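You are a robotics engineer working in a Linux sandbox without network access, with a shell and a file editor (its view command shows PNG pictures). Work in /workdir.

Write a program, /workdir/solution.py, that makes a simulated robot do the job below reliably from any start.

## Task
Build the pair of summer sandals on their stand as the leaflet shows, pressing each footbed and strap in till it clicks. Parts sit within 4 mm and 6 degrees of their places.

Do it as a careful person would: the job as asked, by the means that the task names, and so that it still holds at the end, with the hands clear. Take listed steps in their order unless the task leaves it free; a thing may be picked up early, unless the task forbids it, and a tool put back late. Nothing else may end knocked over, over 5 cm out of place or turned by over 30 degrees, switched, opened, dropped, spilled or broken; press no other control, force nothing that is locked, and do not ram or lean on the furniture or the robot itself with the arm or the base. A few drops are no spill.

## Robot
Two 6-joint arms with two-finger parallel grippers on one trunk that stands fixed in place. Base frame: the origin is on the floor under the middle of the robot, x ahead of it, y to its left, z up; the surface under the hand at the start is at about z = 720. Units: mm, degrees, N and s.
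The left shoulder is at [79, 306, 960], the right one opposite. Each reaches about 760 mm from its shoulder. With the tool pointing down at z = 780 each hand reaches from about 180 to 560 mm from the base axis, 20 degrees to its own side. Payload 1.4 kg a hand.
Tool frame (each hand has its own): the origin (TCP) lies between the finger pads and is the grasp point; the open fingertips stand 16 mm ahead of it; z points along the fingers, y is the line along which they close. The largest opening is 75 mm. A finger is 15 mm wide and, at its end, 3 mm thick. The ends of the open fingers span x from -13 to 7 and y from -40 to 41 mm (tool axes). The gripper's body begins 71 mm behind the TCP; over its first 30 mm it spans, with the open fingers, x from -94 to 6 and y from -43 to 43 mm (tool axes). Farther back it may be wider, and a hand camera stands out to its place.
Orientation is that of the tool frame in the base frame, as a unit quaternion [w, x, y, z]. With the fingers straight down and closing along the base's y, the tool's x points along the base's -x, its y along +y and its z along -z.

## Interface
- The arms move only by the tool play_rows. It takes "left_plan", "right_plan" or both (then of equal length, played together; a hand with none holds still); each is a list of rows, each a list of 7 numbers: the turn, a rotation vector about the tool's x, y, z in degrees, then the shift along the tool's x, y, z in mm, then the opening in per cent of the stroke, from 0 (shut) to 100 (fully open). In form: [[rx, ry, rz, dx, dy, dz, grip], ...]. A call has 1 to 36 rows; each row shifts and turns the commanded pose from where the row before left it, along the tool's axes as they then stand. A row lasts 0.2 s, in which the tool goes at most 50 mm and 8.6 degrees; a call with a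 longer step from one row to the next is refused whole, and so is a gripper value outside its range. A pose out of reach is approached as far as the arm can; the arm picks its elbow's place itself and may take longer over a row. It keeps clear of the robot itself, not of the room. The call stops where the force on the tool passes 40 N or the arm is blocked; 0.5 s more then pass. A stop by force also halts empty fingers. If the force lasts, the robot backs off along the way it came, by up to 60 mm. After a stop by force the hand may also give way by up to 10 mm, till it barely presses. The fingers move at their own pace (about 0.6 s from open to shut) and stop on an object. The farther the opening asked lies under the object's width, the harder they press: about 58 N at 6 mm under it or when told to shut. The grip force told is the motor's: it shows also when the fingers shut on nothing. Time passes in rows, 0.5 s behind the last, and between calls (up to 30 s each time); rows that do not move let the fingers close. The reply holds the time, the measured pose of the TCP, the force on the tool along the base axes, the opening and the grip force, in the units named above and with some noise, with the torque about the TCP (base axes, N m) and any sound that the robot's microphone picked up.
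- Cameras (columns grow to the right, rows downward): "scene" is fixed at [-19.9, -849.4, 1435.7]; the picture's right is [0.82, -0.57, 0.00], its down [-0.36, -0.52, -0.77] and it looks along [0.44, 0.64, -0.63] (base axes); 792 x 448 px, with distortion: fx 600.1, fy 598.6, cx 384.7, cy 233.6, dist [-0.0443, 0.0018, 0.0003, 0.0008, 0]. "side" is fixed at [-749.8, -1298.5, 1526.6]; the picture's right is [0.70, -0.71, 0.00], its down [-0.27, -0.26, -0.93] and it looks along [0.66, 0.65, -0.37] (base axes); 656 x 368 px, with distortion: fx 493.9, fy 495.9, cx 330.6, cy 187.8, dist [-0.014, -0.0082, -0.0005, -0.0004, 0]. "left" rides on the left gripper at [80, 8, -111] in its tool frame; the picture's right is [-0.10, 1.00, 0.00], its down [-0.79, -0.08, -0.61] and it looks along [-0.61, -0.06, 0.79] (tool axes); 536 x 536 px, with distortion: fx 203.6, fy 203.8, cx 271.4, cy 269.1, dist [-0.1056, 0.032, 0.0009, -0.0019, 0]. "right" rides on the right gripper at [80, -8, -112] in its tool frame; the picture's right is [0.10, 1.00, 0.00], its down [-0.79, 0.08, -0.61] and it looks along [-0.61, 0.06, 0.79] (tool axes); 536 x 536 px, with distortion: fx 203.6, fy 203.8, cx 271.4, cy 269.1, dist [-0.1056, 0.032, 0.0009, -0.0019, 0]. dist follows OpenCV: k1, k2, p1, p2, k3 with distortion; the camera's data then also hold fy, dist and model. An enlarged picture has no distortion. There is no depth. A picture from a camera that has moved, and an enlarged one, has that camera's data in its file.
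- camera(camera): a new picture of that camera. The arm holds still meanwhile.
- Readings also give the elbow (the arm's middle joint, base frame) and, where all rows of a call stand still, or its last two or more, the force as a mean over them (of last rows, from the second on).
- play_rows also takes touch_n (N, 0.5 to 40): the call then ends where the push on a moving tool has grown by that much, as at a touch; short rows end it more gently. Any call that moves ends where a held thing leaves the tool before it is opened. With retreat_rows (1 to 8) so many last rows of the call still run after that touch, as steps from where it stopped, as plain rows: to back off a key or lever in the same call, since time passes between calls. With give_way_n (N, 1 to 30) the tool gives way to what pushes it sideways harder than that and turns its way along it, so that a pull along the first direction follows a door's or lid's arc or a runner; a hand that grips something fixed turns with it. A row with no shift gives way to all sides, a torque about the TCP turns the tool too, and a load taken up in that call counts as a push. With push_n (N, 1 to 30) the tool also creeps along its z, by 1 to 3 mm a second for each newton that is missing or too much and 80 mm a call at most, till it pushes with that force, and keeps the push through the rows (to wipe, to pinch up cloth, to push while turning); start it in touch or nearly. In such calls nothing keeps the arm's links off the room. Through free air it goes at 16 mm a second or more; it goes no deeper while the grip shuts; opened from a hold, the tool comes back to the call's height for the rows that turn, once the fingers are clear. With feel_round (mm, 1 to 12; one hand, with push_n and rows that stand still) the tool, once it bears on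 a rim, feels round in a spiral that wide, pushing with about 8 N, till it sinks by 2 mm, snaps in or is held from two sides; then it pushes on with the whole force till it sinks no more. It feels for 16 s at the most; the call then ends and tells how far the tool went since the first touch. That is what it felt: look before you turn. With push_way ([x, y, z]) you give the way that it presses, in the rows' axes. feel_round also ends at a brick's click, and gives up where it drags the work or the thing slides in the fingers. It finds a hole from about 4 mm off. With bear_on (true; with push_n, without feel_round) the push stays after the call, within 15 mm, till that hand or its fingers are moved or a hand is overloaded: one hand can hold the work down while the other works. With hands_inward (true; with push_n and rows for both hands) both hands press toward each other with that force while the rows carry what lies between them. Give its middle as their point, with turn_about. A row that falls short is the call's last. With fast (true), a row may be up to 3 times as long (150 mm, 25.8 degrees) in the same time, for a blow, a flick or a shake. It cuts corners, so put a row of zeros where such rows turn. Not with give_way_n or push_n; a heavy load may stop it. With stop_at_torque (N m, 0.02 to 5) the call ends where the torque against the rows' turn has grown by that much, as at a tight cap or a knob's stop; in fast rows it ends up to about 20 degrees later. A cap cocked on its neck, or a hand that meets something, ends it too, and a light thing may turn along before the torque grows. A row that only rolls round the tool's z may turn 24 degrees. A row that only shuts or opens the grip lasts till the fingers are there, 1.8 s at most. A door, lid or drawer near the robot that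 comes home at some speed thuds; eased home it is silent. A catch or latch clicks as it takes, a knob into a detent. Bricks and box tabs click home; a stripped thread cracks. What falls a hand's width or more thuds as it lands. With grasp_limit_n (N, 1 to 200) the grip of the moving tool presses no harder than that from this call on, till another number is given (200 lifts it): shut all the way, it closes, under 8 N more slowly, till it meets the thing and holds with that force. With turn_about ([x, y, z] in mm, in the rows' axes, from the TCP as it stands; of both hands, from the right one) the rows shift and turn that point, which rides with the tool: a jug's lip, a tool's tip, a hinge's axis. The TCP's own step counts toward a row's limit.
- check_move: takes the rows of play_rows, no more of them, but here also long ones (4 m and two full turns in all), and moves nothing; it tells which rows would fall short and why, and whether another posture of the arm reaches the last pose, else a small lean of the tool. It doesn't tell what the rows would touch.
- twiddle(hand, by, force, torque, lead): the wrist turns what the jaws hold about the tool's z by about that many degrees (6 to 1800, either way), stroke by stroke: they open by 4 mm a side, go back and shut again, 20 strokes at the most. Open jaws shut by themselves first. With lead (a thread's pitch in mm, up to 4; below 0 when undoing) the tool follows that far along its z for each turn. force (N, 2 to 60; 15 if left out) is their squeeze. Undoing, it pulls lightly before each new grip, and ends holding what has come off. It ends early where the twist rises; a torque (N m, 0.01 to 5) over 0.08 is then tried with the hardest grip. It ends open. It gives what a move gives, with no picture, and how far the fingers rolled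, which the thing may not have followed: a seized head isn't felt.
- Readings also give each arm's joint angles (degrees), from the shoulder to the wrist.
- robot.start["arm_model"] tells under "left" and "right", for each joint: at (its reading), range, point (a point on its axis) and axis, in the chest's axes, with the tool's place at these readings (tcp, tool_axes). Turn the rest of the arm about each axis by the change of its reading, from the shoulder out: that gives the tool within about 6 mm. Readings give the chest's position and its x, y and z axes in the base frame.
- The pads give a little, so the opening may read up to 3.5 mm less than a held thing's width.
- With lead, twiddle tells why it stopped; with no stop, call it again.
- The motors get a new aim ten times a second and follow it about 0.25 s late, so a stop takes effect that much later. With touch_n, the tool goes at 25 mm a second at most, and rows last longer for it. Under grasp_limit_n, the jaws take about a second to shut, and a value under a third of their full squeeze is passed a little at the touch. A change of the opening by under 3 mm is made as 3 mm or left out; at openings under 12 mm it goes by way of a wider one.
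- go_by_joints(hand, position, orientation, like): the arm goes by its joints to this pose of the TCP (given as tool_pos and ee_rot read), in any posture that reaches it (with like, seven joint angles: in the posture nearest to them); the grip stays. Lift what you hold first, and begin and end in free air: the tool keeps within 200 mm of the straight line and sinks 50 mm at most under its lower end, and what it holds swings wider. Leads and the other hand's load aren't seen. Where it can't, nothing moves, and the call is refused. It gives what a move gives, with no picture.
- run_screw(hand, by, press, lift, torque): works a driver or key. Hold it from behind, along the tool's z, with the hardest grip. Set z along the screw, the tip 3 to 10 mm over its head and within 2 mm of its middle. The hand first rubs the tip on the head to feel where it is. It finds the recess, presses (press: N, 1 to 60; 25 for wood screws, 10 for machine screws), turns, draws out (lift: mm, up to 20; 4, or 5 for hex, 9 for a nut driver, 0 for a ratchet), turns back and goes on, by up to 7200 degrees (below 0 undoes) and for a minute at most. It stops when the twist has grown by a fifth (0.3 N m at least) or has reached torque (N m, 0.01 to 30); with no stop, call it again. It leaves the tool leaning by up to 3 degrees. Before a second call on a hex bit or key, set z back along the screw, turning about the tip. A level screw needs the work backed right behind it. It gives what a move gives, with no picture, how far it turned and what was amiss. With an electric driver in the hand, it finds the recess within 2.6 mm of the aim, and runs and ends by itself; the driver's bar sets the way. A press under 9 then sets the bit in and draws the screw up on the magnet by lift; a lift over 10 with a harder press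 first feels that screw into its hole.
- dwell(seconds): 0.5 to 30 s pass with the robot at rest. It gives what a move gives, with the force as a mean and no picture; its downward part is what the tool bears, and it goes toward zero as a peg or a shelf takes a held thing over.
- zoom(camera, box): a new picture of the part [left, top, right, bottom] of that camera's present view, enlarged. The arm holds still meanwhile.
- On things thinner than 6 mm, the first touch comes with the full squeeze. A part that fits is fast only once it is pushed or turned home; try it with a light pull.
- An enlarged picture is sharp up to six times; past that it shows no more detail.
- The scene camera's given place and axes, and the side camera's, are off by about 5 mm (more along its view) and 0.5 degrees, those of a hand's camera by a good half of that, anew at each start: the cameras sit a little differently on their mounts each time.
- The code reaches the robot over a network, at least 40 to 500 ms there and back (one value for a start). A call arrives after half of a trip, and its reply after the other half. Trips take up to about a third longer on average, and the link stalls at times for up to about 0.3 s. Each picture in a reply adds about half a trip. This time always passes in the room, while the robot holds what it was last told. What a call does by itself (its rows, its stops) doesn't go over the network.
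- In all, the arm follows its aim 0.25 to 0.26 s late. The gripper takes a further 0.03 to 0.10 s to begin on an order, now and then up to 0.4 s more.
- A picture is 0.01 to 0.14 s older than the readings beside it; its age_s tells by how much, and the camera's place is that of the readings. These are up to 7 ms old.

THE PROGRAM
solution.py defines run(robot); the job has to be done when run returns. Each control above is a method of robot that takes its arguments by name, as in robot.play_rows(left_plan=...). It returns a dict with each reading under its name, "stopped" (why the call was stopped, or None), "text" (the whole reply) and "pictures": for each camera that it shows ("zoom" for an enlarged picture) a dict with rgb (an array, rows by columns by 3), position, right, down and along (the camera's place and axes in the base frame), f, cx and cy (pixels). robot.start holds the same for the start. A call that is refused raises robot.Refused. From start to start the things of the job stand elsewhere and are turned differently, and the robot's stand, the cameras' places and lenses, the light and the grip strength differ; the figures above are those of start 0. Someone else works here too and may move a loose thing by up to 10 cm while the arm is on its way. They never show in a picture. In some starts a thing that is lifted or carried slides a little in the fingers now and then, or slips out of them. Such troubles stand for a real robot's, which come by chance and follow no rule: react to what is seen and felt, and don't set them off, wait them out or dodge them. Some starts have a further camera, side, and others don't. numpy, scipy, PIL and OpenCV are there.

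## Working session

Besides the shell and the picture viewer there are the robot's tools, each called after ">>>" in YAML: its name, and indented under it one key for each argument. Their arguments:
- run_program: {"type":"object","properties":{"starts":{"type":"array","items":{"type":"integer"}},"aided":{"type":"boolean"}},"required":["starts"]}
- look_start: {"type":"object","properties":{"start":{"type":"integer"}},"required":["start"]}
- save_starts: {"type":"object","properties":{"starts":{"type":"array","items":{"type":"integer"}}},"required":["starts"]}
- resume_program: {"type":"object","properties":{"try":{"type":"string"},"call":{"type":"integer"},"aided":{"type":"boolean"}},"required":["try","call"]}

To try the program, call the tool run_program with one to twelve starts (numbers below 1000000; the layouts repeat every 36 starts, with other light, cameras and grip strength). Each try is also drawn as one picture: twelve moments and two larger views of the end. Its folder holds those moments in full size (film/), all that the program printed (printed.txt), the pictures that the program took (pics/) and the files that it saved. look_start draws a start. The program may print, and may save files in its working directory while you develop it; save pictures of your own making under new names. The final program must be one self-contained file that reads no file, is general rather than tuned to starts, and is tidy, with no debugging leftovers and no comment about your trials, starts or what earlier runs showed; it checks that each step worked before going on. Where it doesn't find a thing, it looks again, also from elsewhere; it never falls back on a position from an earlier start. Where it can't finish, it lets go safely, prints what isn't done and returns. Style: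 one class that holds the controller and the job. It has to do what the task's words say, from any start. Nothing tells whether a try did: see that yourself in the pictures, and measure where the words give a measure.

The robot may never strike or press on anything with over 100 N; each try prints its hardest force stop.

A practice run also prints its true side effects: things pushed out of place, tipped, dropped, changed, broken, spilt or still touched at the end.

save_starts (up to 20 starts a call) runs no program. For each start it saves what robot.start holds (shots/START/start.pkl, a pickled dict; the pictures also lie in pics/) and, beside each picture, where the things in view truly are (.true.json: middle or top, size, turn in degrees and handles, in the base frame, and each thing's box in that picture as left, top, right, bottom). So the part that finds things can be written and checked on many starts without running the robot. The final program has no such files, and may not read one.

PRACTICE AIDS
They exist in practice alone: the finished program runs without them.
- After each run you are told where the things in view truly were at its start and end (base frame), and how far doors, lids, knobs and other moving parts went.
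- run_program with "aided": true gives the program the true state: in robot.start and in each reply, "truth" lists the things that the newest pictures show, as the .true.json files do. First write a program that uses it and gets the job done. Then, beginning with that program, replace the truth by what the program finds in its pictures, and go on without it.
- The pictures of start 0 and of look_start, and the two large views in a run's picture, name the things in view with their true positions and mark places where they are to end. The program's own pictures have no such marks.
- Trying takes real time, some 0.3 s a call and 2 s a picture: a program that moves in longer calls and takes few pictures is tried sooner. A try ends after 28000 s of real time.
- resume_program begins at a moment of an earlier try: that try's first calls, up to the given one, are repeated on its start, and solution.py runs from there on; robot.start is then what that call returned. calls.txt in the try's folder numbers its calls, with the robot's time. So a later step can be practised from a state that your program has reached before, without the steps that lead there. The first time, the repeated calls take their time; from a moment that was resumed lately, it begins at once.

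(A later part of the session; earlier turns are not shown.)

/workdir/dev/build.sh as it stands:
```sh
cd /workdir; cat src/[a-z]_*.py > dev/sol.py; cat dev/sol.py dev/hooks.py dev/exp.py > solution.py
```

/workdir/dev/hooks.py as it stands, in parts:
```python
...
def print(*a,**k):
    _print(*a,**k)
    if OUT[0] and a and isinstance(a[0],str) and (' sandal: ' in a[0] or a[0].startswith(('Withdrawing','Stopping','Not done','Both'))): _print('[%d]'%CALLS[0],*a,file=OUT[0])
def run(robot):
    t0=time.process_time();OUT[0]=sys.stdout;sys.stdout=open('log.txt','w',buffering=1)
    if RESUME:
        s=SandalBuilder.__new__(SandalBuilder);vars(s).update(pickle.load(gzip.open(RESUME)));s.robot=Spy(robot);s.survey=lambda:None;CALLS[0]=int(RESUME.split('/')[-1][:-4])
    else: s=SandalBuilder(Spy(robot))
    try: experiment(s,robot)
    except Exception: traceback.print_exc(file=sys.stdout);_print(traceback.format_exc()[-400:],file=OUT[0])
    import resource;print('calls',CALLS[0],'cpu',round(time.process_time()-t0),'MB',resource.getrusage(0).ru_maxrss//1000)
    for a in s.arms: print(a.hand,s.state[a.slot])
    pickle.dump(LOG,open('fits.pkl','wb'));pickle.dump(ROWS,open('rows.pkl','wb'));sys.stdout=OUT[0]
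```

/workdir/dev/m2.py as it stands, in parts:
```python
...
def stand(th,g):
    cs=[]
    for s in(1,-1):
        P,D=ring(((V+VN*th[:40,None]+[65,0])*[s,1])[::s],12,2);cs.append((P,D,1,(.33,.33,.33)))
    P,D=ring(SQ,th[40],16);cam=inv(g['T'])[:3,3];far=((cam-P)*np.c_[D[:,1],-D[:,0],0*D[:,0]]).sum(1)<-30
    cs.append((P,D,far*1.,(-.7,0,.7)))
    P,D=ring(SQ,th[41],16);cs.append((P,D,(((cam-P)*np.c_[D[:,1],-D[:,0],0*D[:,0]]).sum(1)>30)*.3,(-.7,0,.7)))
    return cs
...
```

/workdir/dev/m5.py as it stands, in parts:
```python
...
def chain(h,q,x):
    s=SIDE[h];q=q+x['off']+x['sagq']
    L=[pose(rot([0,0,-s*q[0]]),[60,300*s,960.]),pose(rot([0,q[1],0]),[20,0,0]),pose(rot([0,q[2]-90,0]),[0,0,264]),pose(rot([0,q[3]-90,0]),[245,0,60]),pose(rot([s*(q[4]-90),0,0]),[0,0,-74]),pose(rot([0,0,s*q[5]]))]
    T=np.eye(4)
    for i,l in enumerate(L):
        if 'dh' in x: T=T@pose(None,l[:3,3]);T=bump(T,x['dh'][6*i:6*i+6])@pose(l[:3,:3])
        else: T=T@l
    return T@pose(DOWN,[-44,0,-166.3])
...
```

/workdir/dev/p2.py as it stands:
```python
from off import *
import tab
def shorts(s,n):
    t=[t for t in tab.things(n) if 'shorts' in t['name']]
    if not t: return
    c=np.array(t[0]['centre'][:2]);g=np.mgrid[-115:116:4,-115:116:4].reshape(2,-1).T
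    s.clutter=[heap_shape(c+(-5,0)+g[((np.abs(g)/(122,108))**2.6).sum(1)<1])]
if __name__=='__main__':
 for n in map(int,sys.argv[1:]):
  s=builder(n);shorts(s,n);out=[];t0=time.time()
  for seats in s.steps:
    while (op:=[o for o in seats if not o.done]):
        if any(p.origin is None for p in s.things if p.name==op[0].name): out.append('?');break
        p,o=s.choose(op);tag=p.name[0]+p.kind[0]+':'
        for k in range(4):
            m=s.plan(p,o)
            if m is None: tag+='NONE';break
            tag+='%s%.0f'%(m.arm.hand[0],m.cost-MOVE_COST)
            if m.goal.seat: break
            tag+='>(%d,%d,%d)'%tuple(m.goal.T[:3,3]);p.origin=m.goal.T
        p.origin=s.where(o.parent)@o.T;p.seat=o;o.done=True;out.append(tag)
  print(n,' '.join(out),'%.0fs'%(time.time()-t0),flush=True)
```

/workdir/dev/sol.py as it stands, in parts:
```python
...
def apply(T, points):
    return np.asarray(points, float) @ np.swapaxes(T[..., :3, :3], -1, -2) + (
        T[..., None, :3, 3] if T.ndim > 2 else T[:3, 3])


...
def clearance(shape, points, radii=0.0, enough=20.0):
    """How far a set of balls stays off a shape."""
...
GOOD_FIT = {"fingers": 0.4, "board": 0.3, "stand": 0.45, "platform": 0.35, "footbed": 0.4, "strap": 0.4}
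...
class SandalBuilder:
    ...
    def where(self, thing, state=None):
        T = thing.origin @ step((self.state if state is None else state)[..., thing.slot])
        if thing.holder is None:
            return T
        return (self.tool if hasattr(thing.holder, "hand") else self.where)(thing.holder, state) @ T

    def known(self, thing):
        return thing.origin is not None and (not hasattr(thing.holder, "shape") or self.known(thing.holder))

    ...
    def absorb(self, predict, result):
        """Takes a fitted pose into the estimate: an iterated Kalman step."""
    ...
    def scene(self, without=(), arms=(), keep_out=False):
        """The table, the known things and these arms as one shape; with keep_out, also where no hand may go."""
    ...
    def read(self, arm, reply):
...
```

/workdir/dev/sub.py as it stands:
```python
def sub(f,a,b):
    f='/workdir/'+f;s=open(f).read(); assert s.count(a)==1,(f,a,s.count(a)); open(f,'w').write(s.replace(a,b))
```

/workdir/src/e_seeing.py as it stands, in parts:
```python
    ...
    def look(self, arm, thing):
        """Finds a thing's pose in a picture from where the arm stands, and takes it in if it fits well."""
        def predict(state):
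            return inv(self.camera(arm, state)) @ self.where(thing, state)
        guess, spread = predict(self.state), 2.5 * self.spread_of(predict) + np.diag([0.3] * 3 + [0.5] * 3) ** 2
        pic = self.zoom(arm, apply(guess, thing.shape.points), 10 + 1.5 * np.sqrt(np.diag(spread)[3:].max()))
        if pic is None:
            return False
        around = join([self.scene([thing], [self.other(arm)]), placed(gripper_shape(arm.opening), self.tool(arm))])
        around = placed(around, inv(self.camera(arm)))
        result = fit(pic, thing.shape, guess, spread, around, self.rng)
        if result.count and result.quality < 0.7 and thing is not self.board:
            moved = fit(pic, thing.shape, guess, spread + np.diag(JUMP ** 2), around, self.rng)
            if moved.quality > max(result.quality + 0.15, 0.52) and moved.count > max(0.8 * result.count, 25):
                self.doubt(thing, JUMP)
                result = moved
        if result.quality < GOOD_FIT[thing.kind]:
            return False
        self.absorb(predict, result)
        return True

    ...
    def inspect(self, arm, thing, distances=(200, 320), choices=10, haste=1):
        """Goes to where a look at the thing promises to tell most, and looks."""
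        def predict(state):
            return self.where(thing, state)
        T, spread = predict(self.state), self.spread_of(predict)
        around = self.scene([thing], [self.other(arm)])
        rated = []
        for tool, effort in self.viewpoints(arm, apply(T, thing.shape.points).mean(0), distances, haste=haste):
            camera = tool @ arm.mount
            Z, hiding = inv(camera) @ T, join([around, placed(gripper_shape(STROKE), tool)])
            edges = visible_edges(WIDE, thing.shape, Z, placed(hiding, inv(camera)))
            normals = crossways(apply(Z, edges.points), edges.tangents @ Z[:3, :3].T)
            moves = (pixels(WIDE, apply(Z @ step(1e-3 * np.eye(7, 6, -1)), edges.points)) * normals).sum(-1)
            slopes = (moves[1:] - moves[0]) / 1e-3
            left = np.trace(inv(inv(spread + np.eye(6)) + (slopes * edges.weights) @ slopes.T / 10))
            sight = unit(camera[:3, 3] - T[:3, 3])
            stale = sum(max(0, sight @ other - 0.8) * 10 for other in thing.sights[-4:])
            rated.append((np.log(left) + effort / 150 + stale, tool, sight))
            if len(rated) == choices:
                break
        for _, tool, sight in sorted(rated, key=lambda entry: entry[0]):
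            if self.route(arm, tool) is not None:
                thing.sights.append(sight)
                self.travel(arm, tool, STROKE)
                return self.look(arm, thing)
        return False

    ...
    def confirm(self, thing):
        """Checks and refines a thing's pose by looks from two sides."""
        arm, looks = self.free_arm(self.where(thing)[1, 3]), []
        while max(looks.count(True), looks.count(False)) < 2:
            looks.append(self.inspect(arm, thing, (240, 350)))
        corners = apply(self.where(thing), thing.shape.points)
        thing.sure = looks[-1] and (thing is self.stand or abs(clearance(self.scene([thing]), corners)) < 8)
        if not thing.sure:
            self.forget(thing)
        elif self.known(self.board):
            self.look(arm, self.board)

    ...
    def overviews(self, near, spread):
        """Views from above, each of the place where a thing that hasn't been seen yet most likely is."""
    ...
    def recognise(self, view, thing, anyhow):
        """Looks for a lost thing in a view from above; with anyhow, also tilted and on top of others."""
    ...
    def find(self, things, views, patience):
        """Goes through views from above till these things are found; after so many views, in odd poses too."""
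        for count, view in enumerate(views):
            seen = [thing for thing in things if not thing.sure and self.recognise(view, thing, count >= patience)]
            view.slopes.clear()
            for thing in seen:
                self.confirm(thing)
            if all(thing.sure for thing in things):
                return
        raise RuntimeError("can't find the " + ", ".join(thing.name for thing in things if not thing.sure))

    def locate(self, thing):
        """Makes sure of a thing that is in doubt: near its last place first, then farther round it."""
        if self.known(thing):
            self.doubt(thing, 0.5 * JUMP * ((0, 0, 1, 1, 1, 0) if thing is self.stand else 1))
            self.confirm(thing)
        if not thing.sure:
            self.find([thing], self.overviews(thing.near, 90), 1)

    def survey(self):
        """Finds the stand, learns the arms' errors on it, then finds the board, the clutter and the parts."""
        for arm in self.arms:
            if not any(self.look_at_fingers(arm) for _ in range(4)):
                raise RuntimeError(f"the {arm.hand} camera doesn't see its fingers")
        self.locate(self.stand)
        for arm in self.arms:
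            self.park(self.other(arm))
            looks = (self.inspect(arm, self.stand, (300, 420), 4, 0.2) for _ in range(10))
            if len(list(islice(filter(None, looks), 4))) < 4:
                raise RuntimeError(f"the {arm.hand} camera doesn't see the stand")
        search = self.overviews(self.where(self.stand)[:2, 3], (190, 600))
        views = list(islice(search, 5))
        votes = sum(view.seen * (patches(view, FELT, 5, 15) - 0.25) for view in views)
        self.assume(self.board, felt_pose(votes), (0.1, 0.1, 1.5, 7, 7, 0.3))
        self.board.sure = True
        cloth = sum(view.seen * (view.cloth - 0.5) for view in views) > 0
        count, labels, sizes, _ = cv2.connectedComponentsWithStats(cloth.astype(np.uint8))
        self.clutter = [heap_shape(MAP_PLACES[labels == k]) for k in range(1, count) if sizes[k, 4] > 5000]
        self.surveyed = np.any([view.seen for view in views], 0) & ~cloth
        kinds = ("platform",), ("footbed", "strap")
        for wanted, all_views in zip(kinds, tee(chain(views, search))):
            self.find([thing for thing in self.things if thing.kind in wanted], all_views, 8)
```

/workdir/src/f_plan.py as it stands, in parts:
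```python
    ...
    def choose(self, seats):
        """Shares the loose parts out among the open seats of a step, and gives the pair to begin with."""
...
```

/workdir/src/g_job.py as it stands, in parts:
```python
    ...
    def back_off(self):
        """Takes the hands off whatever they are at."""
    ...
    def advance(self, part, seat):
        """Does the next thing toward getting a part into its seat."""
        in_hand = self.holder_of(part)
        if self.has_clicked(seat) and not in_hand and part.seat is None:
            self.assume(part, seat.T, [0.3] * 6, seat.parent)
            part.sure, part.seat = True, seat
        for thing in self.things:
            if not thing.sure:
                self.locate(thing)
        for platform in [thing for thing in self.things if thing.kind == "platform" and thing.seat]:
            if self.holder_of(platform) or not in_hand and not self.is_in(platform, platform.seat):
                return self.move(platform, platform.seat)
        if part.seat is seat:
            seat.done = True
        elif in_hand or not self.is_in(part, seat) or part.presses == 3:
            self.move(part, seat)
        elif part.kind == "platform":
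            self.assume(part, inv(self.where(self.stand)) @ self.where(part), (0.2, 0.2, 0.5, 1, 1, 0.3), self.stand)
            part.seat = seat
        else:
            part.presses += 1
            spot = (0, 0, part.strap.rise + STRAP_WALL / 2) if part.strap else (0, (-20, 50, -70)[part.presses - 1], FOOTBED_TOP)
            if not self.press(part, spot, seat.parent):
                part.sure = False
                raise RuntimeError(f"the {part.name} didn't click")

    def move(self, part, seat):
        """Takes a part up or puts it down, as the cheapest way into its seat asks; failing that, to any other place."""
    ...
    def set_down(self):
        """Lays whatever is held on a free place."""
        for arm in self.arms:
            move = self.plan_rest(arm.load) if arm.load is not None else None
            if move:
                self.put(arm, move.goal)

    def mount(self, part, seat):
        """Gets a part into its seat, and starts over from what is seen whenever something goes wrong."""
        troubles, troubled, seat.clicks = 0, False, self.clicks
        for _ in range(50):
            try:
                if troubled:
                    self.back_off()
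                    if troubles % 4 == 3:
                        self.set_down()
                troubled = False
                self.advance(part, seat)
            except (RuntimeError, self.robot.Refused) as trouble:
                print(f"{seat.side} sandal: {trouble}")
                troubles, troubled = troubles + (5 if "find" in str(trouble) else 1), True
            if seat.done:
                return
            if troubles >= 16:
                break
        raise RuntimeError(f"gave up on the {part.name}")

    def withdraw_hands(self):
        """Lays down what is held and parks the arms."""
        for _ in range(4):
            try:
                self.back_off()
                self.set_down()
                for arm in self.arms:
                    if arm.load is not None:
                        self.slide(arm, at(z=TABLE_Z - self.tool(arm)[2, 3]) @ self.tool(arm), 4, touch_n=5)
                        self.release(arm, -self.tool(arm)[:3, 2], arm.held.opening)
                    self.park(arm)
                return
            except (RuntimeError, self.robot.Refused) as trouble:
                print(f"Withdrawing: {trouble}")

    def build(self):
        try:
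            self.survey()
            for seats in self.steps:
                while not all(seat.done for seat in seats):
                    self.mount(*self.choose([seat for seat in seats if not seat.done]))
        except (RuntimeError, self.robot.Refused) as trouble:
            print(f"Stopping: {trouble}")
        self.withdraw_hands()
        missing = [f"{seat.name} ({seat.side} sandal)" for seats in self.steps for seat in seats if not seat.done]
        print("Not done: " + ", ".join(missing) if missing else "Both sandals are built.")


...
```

```bash
cd /workdir/dev; cat > /tmp/e.py <<'EOF'
from sub import sub
sub('src/e_seeing.py','''        """Finds a thing's pose in a picture from where the arm stands, and takes it in if it fits well."""''','''        """Finds a thing's pose in a picture from where the arm stands. Takes in a good fit and tells its quality, else 0."""''')
sub('src/e_seeing.py','''        if pic is None:
            return False
        around = join''','''        if pic is None:
            return 0
        around = join''')
sub('src/e_seeing.py','''            return False
        self.absorb(predict, result)
        return True
''','''            return 0
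        self.absorb(predict, result)
        return result.quality * min(1, result.count / 40) ** 0.3
''')
sub('src/e_seeing.py','''                return self.look(arm, thing)
        return False''','''                return self.look(arm, thing)
        return 0''')
sub('src/e_seeing.py','''        while max(looks.count(True), looks.count(False)) < 2:
            looks.append(self.inspect(arm, thing, (240, 350)))
        corners = apply(self.where(thing), thing.shape.points)
        thing.sure = looks[-1] and (thing is self.stand or abs(clearance(self.scene([thing]), corners)) < 8)
''','''        while len(looks) < 4 and looks.count(0) < 2 and not thing.sure:
            looks.append(self.inspect(arm, thing, (240, 350)))
            gap = 0 if thing is self.stand else clearance(self.scene([thing]), apply(self.where(thing), thing.shape.points))
            thing.sure = all([0, *looks][-2:]) and np.mean(looks[-2:]) > GOOD_FIT[thing.kind] + 0.12 and abs(gap) < 8
''')
sub('src/e_seeing.py','''        raise RuntimeError("can't find the "''','''        raise LookupError("can't find the "''')
sub('src/e_seeing.py','''            self.find([thing], self.overviews(thing.near, 90), 1)
''','''            self.find([thing], chain(self.overviews(thing.near, 90), self.overviews(thing.near, 250)), 1)
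''')
sub('src/e_seeing.py','''        self.locate(self.stand)
''','''        self.stand.sure = False
        self.locate(self.stand)
''')
sub('src/e_seeing.py','''        search = self.overviews(self.where(self.stand)[:2, 3], (190, 600))
''','''        search = chain.from_iterable(self.overviews(self.where(self.stand)[:2, 3], (190, 600)) for _ in range(2))
''')
sub('src/e_seeing.py','''all_views, 8)
''','''all_views, 8)
        return True
''')
s=open('/workdir/src/g_job.py').read()
a=s.index('    def mount(');b=s.index('    def withdraw_hands')
s=s[:a]+'''    def persist(self, action, *arguments):
        """Repeats an action till it reports success, and goes on from what is seen whenever something goes wrong."""
        troubles, troubled = 0, False
        for _ in range(50):
            try:
                if troubled:
                    self.back_off()
                    if troubles % 4 == 3:
                        self.set_down()
                troubled = False
                if action(*arguments):
                    return
            except (RuntimeError, self.robot.Refused) as trouble:
                print(f"Trying again: {trouble}")
                troubles, troubled = troubles + 1, True
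                if troubles == 20:
                    break
        raise RuntimeError("too many tries have failed")

'''+s[b:]
open('/workdir/src/g_job.py','w').write(s)
sub('src/g_job.py','''            self.survey()
''','''            self.persist(self.survey)
''')
sub('src/g_job.py','''                    self.mount(*self.choose([seat for seat in seats if not seat.done]))
        except (RuntimeError, self.robot.Refused) as trouble:''','''                    part, seat = self.choose([seat for seat in seats if not seat.done])
                    seat.clicks = self.clicks
                    self.persist(self.advance, part, seat)
        except (RuntimeError, LookupError, self.robot.Refused) as trouble:''')
sub('src/g_job.py','''"""Does the next thing toward getting a part into its seat."""''','''"""Does the next thing toward getting a part into its seat. Tells whether it is there."""''')
sub('src/g_job.py','''                raise RuntimeError(f"the {part.name} didn't click")
''','''                raise RuntimeError(f"the {part.name} didn't click")
        return seat.done
''')
sub('src/g_job.py','''                return self.move(platform, platform.seat)
''','''                self.move(platform, platform.seat)
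                return False
''')
sub('dev/hooks.py',"(' sandal: ' in a[0] or a[0].startswith(('Withdrawing',","(a[0].startswith(('Trying again','Withdrawing',")
sub('dev/hooks.py',"s.survey=lambda:None","s.survey=lambda:True")
EOF
PYTHONPATH=. python3 /tmp/e.py; grep -n "sandal: " lg.py; grep -n "\.sure" ../src/*.py | cut -c1-170; sh build.sh
```

```text
../src/d_control.py:108:        thing.origin, thing.holder, thing.sure = None, None, False
../src/d_control.py:114:                thing.sure &= clearance(placed(thing.shape, self.where(thing)), self.tool(arm)[:3, 3], 0, 150) >= 150
../src/e_seeing.py:107:        while len(looks) < 4 and looks.count(0) < 2 and not thing.sure:
../src/e_seeing.py:110:            thing.sure = all([0, *looks][-2:]) and np.mean(looks[-2:]) > GOOD_FIT[thing.kind] + 0.12 and abs(gap) < 8
../src/e_seeing.py:111:        if not thing.sure:
../src/e_seeing.py:187:            seen = [thing for thing in things if not thing.sure and self.recognise(view, thing, count >= patience)]
../src/e_seeing.py:191:            if all(thing.sure for thing in things):
../src/e_seeing.py:193:        raise LookupError("can't find the " + ", ".join(thing.name for thing in things if not thing.sure))
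../src/e_seeing.py:200:        if not thing.sure:
../src/e_seeing.py:208:        self.stand.sure = False
../src/e_seeing.py:219:        self.board.sure = True
../src/g_job.py:11:        part.sure = False
../src/g_job.py:28:        arm.load, arm.held, part.sure = part, held, True
../src/g_job.py:48:        platform.sure = self.look(arm, platform)
../src/g_job.py:54:            self.stand.sure = base.sure = False
../src/g_job.py:105:        part.sure = any([self.look(eye, part) for eye in eyes])
../src/g_job.py:112:        platform.sure = any([self.look(eye, platform) for eye in eyes])
../src/g_job.py:118:        part.sure = False
../src/g_job.py:198:            part.sure, part.seat = True, seat
../src/g_job.py:200:            if not thing.sure:
../src/g_job.py:217:                part.sure = False
../src/g_job.py:226:            part.sure, self.clutter = bool(in_hand), []
```

```bash
cd /workdir/dev; cat > /tmp/e.py <<'EOF'
from sub import sub
sub('src/e_seeing.py','''        self.stand.sure = False
''','')
sub('src/e_seeing.py','''            thing.sure = all([0, *looks][-2:]) and np.mean(looks[-2:]) > GOOD_FIT[thing.kind] + 0.12 and abs(gap) < 8
''','''            best = sorted([0, *looks])[-2:]
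            thing.sure = all(best) and np.mean(best) > GOOD_FIT[thing.kind] + 0.12 and abs(gap) < 8
''')
sub('src/e_seeing.py','''            seen = [thing for thing in things if not thing.sure and self.recognise(view, thing, count >= patience)]
''','''            seen = [thing for thing in things
                    if not thing.sure and (self.known(thing) or self.recognise(view, thing, count >= patience))]
''')
sub('src/g_job.py','''        platform.sure = self.look(arm, platform)
''','''        platform.sure = self.look(arm, platform) > 0
''')
EOF
PYTHONPATH=. python3 /tmp/e.py; sh build.sh; cat lg.py; (OMP_NUM_THREADS=1 python3 p2.py $(seq 0 17) > /tmp/p2a.txt & OMP_NUM_THREADS=1 python3 p2.py $(seq 18 35) > /tmp/p2b.txt; wait); cat /tmp/p2a.txt /tmp/p2b.txt | sed 's/>([^)]*)/>/g'
```

```text
"""lg.py RUN [from [to]] [-a]: compact log"""
import sys,glob,re
a=[x for x in sys.argv[1:] if x[0]!='-'];full='-a' in sys.argv
d=sorted(glob.glob('/workdir/runs/%s*'%a[0].replace('s','_start')),key=len)[0];lo=int(a[1]) if len(a)>1 else 0;hi=int(a[2]) if len(a)>2 else 1e9
call=0;line=''
def flush():
    global line
    if line: print(line)
    line=''
for l in open(d+'/log.txt'):
    l=re.sub(r'\[ +','[',re.sub(r' +',' ',l.strip()));m=re.match(r'\[(\d+)',l)
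    if m: call=int(m[1])
    if not lo<=call<=hi or 'CHECKP' in l: continue
    f=re.match(r'\[(\d+)\] fit (\S+):(.*) q=(\S+) n=(\d+) d= (.*)',l)
    if f:
        if full: flush();line='  '+l
        elif f[2]!='ov':
            v=[float(x) for x in f[6].strip('[]').split()];dd=sum(x*x for x in v)**.5
            n=''.join(w[0] for w in f[3].split()) if ' ' in f[3] else f[3][:2].upper()
            line+=' %s:%s%s/%s%s'%(f[2],n,f[4][1:],f[5],'!%d'%dd if dd>3 else '')
    elif l.startswith('off truth'):
        if full: line+=' T'+l[10:]
    elif l.startswith('settle'):
        w=l.split();line+=' s%s(%s)'%(w[1],w[3])
    elif l.startswith(('sure','clicked','is_in','plat ','now ')) or 'HEARD' in l: line+=' '+l.replace('is_in ','in:')
    elif 'touched' in l or 'grown' in l: line+=' <touch>'
    elif l: flush();line=l
flush()
0 lp:l1 rp:r1 rf:l5 lf:r1 rs:r23>l7 rs:l5 ws:l4 ws:r3 bs:r3 bs:r2 7s
1 lp:l1 rp:r1 lf:r35>r2 rf:l4 rs:l22>l7 rs:r8 ws:r6 ws:l5 bs:l2 bs:r2 10s
2 lp:l1 rp:r1 rf:l5 lf:r1 rs:r10 rs:l5 ws:r23>l7 ws:l3 bs:l2 bs:r2 12s
3 lp:l1 rp:r1 lf:r3 rf:l3 rs:r23>r7 rs:l11 ws:r5 ws:l5 bs:r3 bs:l3 10s
4 lp:l1 rp:r1 lf:r4 rf:l2 rs:r8 rs:l8 ws:l8 ws:r7 bs:l2 bs:r2 2s
5 lp:l17>l4 rp:l8 lf:r18>l5 rf:l1 rs:l11 rs:r3 ws:l19>l4 ws:r10 bs:l4 bs:l2 13s
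6 lp:l1 rp:r1 lf:r17>r2 rf:l3 rs:r10 rs:l10 ws:r8 ws:l5 bs:r3 bs:l2 5s
7 lp:l1 rp:r1 rf:l4 lf:r3 rs:r17 rs:l13 ws:r7 ws:l4 bs:l3 bs:r3 5s
8 lp:l3 rp:r1 lf:r19>r4 rf:l5 rs:r10 rs:l8 ws:r5 ws:l4 bs:l5 bs:r3 2s
9 lp:l1 rp:r1 rf:l9 lf:r1 rs:l14 rs:r11 ws:r25>l10 ws:l9 bs:r6 bs:r5 43s
10 lp:l1 rp:r1 rf:l19>l4 lf:r2 rs:r25>l8 rs:l8 ws:r5 ws:l4 bs:l3 bs:r3 9s
11 lp:l4 rp:r1 rf:l9 lf:r2 rs:r25>r8 rs:l11 ws:r6 ws:l4 bs:r4 bs:r3 8s
12 lp:l1 rp:r1 rf:l4 lf:r1 rs:r11 rs:l3 ws:l8 ws:r8 bs:l2 bs:r2 1s
13 lp:l2 rp:r1 rf:l5 lf:r2 rs:r9 rs:l8 ws:l7 ws:r6 bs:l3 bs:r3 2s
14 lp:l1 rp:r1 rf:l4 lf:r1 rs:r11 rs:l4 ws:r10 ws:l7 bs:l2 bs:r2 1s
15 lp:l1 rp:r1 rf:l4 lf:r2 rs:r11 rs:l5 ws:r8 ws:l4 bs:l3 bs:r2 3s
16 lp:l1 rp:r1 rf:l3 lf:r1 rs:r11 rs:l4 ws:l7 ws:r6 bs:r2 bs:l2 2s
17 lp:l1 rp:r1 rf:l15>r2 lf:r1 rs:r11 rs:l5 ws:r12 ws:l9 bs:r2 bs:r2 10s
18 rp:r1 lp:l1 lf:r1 rf:l1 rs:r9 rs:l2 ws:l8 ws:r8 bs:l2 bs:r2 1s
19 lp:l1 rp:r1 rf:l3 lf:r1 rs:r10 rs:l5 ws:r9 ws:l8 bs:l2 bs:r2 2s
20 lp:l1 rp:r1 rf:l5 lf:r1 rs:r24>l8 rs:l8 ws:l25>l8 ws:r11 bs:r2 bs:r2 24s
21 lp:l1 rp:r1 rf:l6 lf:r1 rs:r17 rs:l10 ws:l12 ws:r8 bs:r3 bs:r2 7s
22 rp:r18>r2 lp:l28>r1 rf:l16>l2 lf:r15>r1 rs:r31>r16 rs:l2 ws:r13 ws:l12 bs:r3 bs:r2 20s
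23 lp:l1 rp:r1 rf:l5 lf:r1 rs:r14 rs:l5 ws:r7 ws:l4 bs:l3 bs:r2 1s
24 lp:l1 rp:r1 rf:l2 lf:r1 rs:r10 rs:l3 ws:r7 ws:l6 bs:r2 bs:l2 2s
25 lp:l1 rp:r1 lf:r2 rf:l2 rs:l8 rs:r8 ws:l8 ws:r6 bs:r2 bs:l2 3s
26 lp:l2 rp:r1 rf:l7 lf:r1 rs:r24>l7 rs:l8 ws:r9 ws:l4 bs:r3 bs:r2 7s
27 lp:l1 rp:r1 lf:r18>r4 rf:l3 rs:r8 rs:l8 ws:l6 ws:r4 bs:r3 bs:l3 3s
28 lp:l17>r1 rp:r1 rf:l3 lf:r1 rs:l23>l7 rs:r8 ws:r8 ws:l8 bs:l2 bs:r2 10s
29 lp:l2 rp:r1 rf:l15>r2 lf:r1 rs:l25>l8 rs:r9 ws:r11 ws:l5 bs:r3 bs:r2 10s
30 lp:l17>r1 rp:r1 lf:r2 rf:l2 rs:l29>l8 rs:r8 ws:r20>r5 ws:l8 bs:r2 bs:l2 11s
31 lp:l1 rp:r1 rf:l3 lf:r3 rs:l14 rs:r9 ws:l10 ws:r7 bs:l4 bs:r3 4s
32 lp:l2 rp:r1 rf:l6 lf:r1 rs:l11 rs:r11 ws:l7 ws:r7 bs:r3 bs:r2 2s
33 lp:l4 rp:r1 rf:l8 lf:r2 rs:l11 rs:r10 ws:r7 ws:l6 bs:r4 bs:r3 2s
34 lp:l1 rp:r1 rf:l7 lf:r1 rs:r11 rs:l3 ws:l24>l8 ws:r23>l9 bs:r4 bs:r4 38s
35 lp:l1 rp:r1 rf:l4 lf:r2 rs:r10 rs:l8 ws:l19>l4 ws:r5 bs:l3 bs:r3 11s
```

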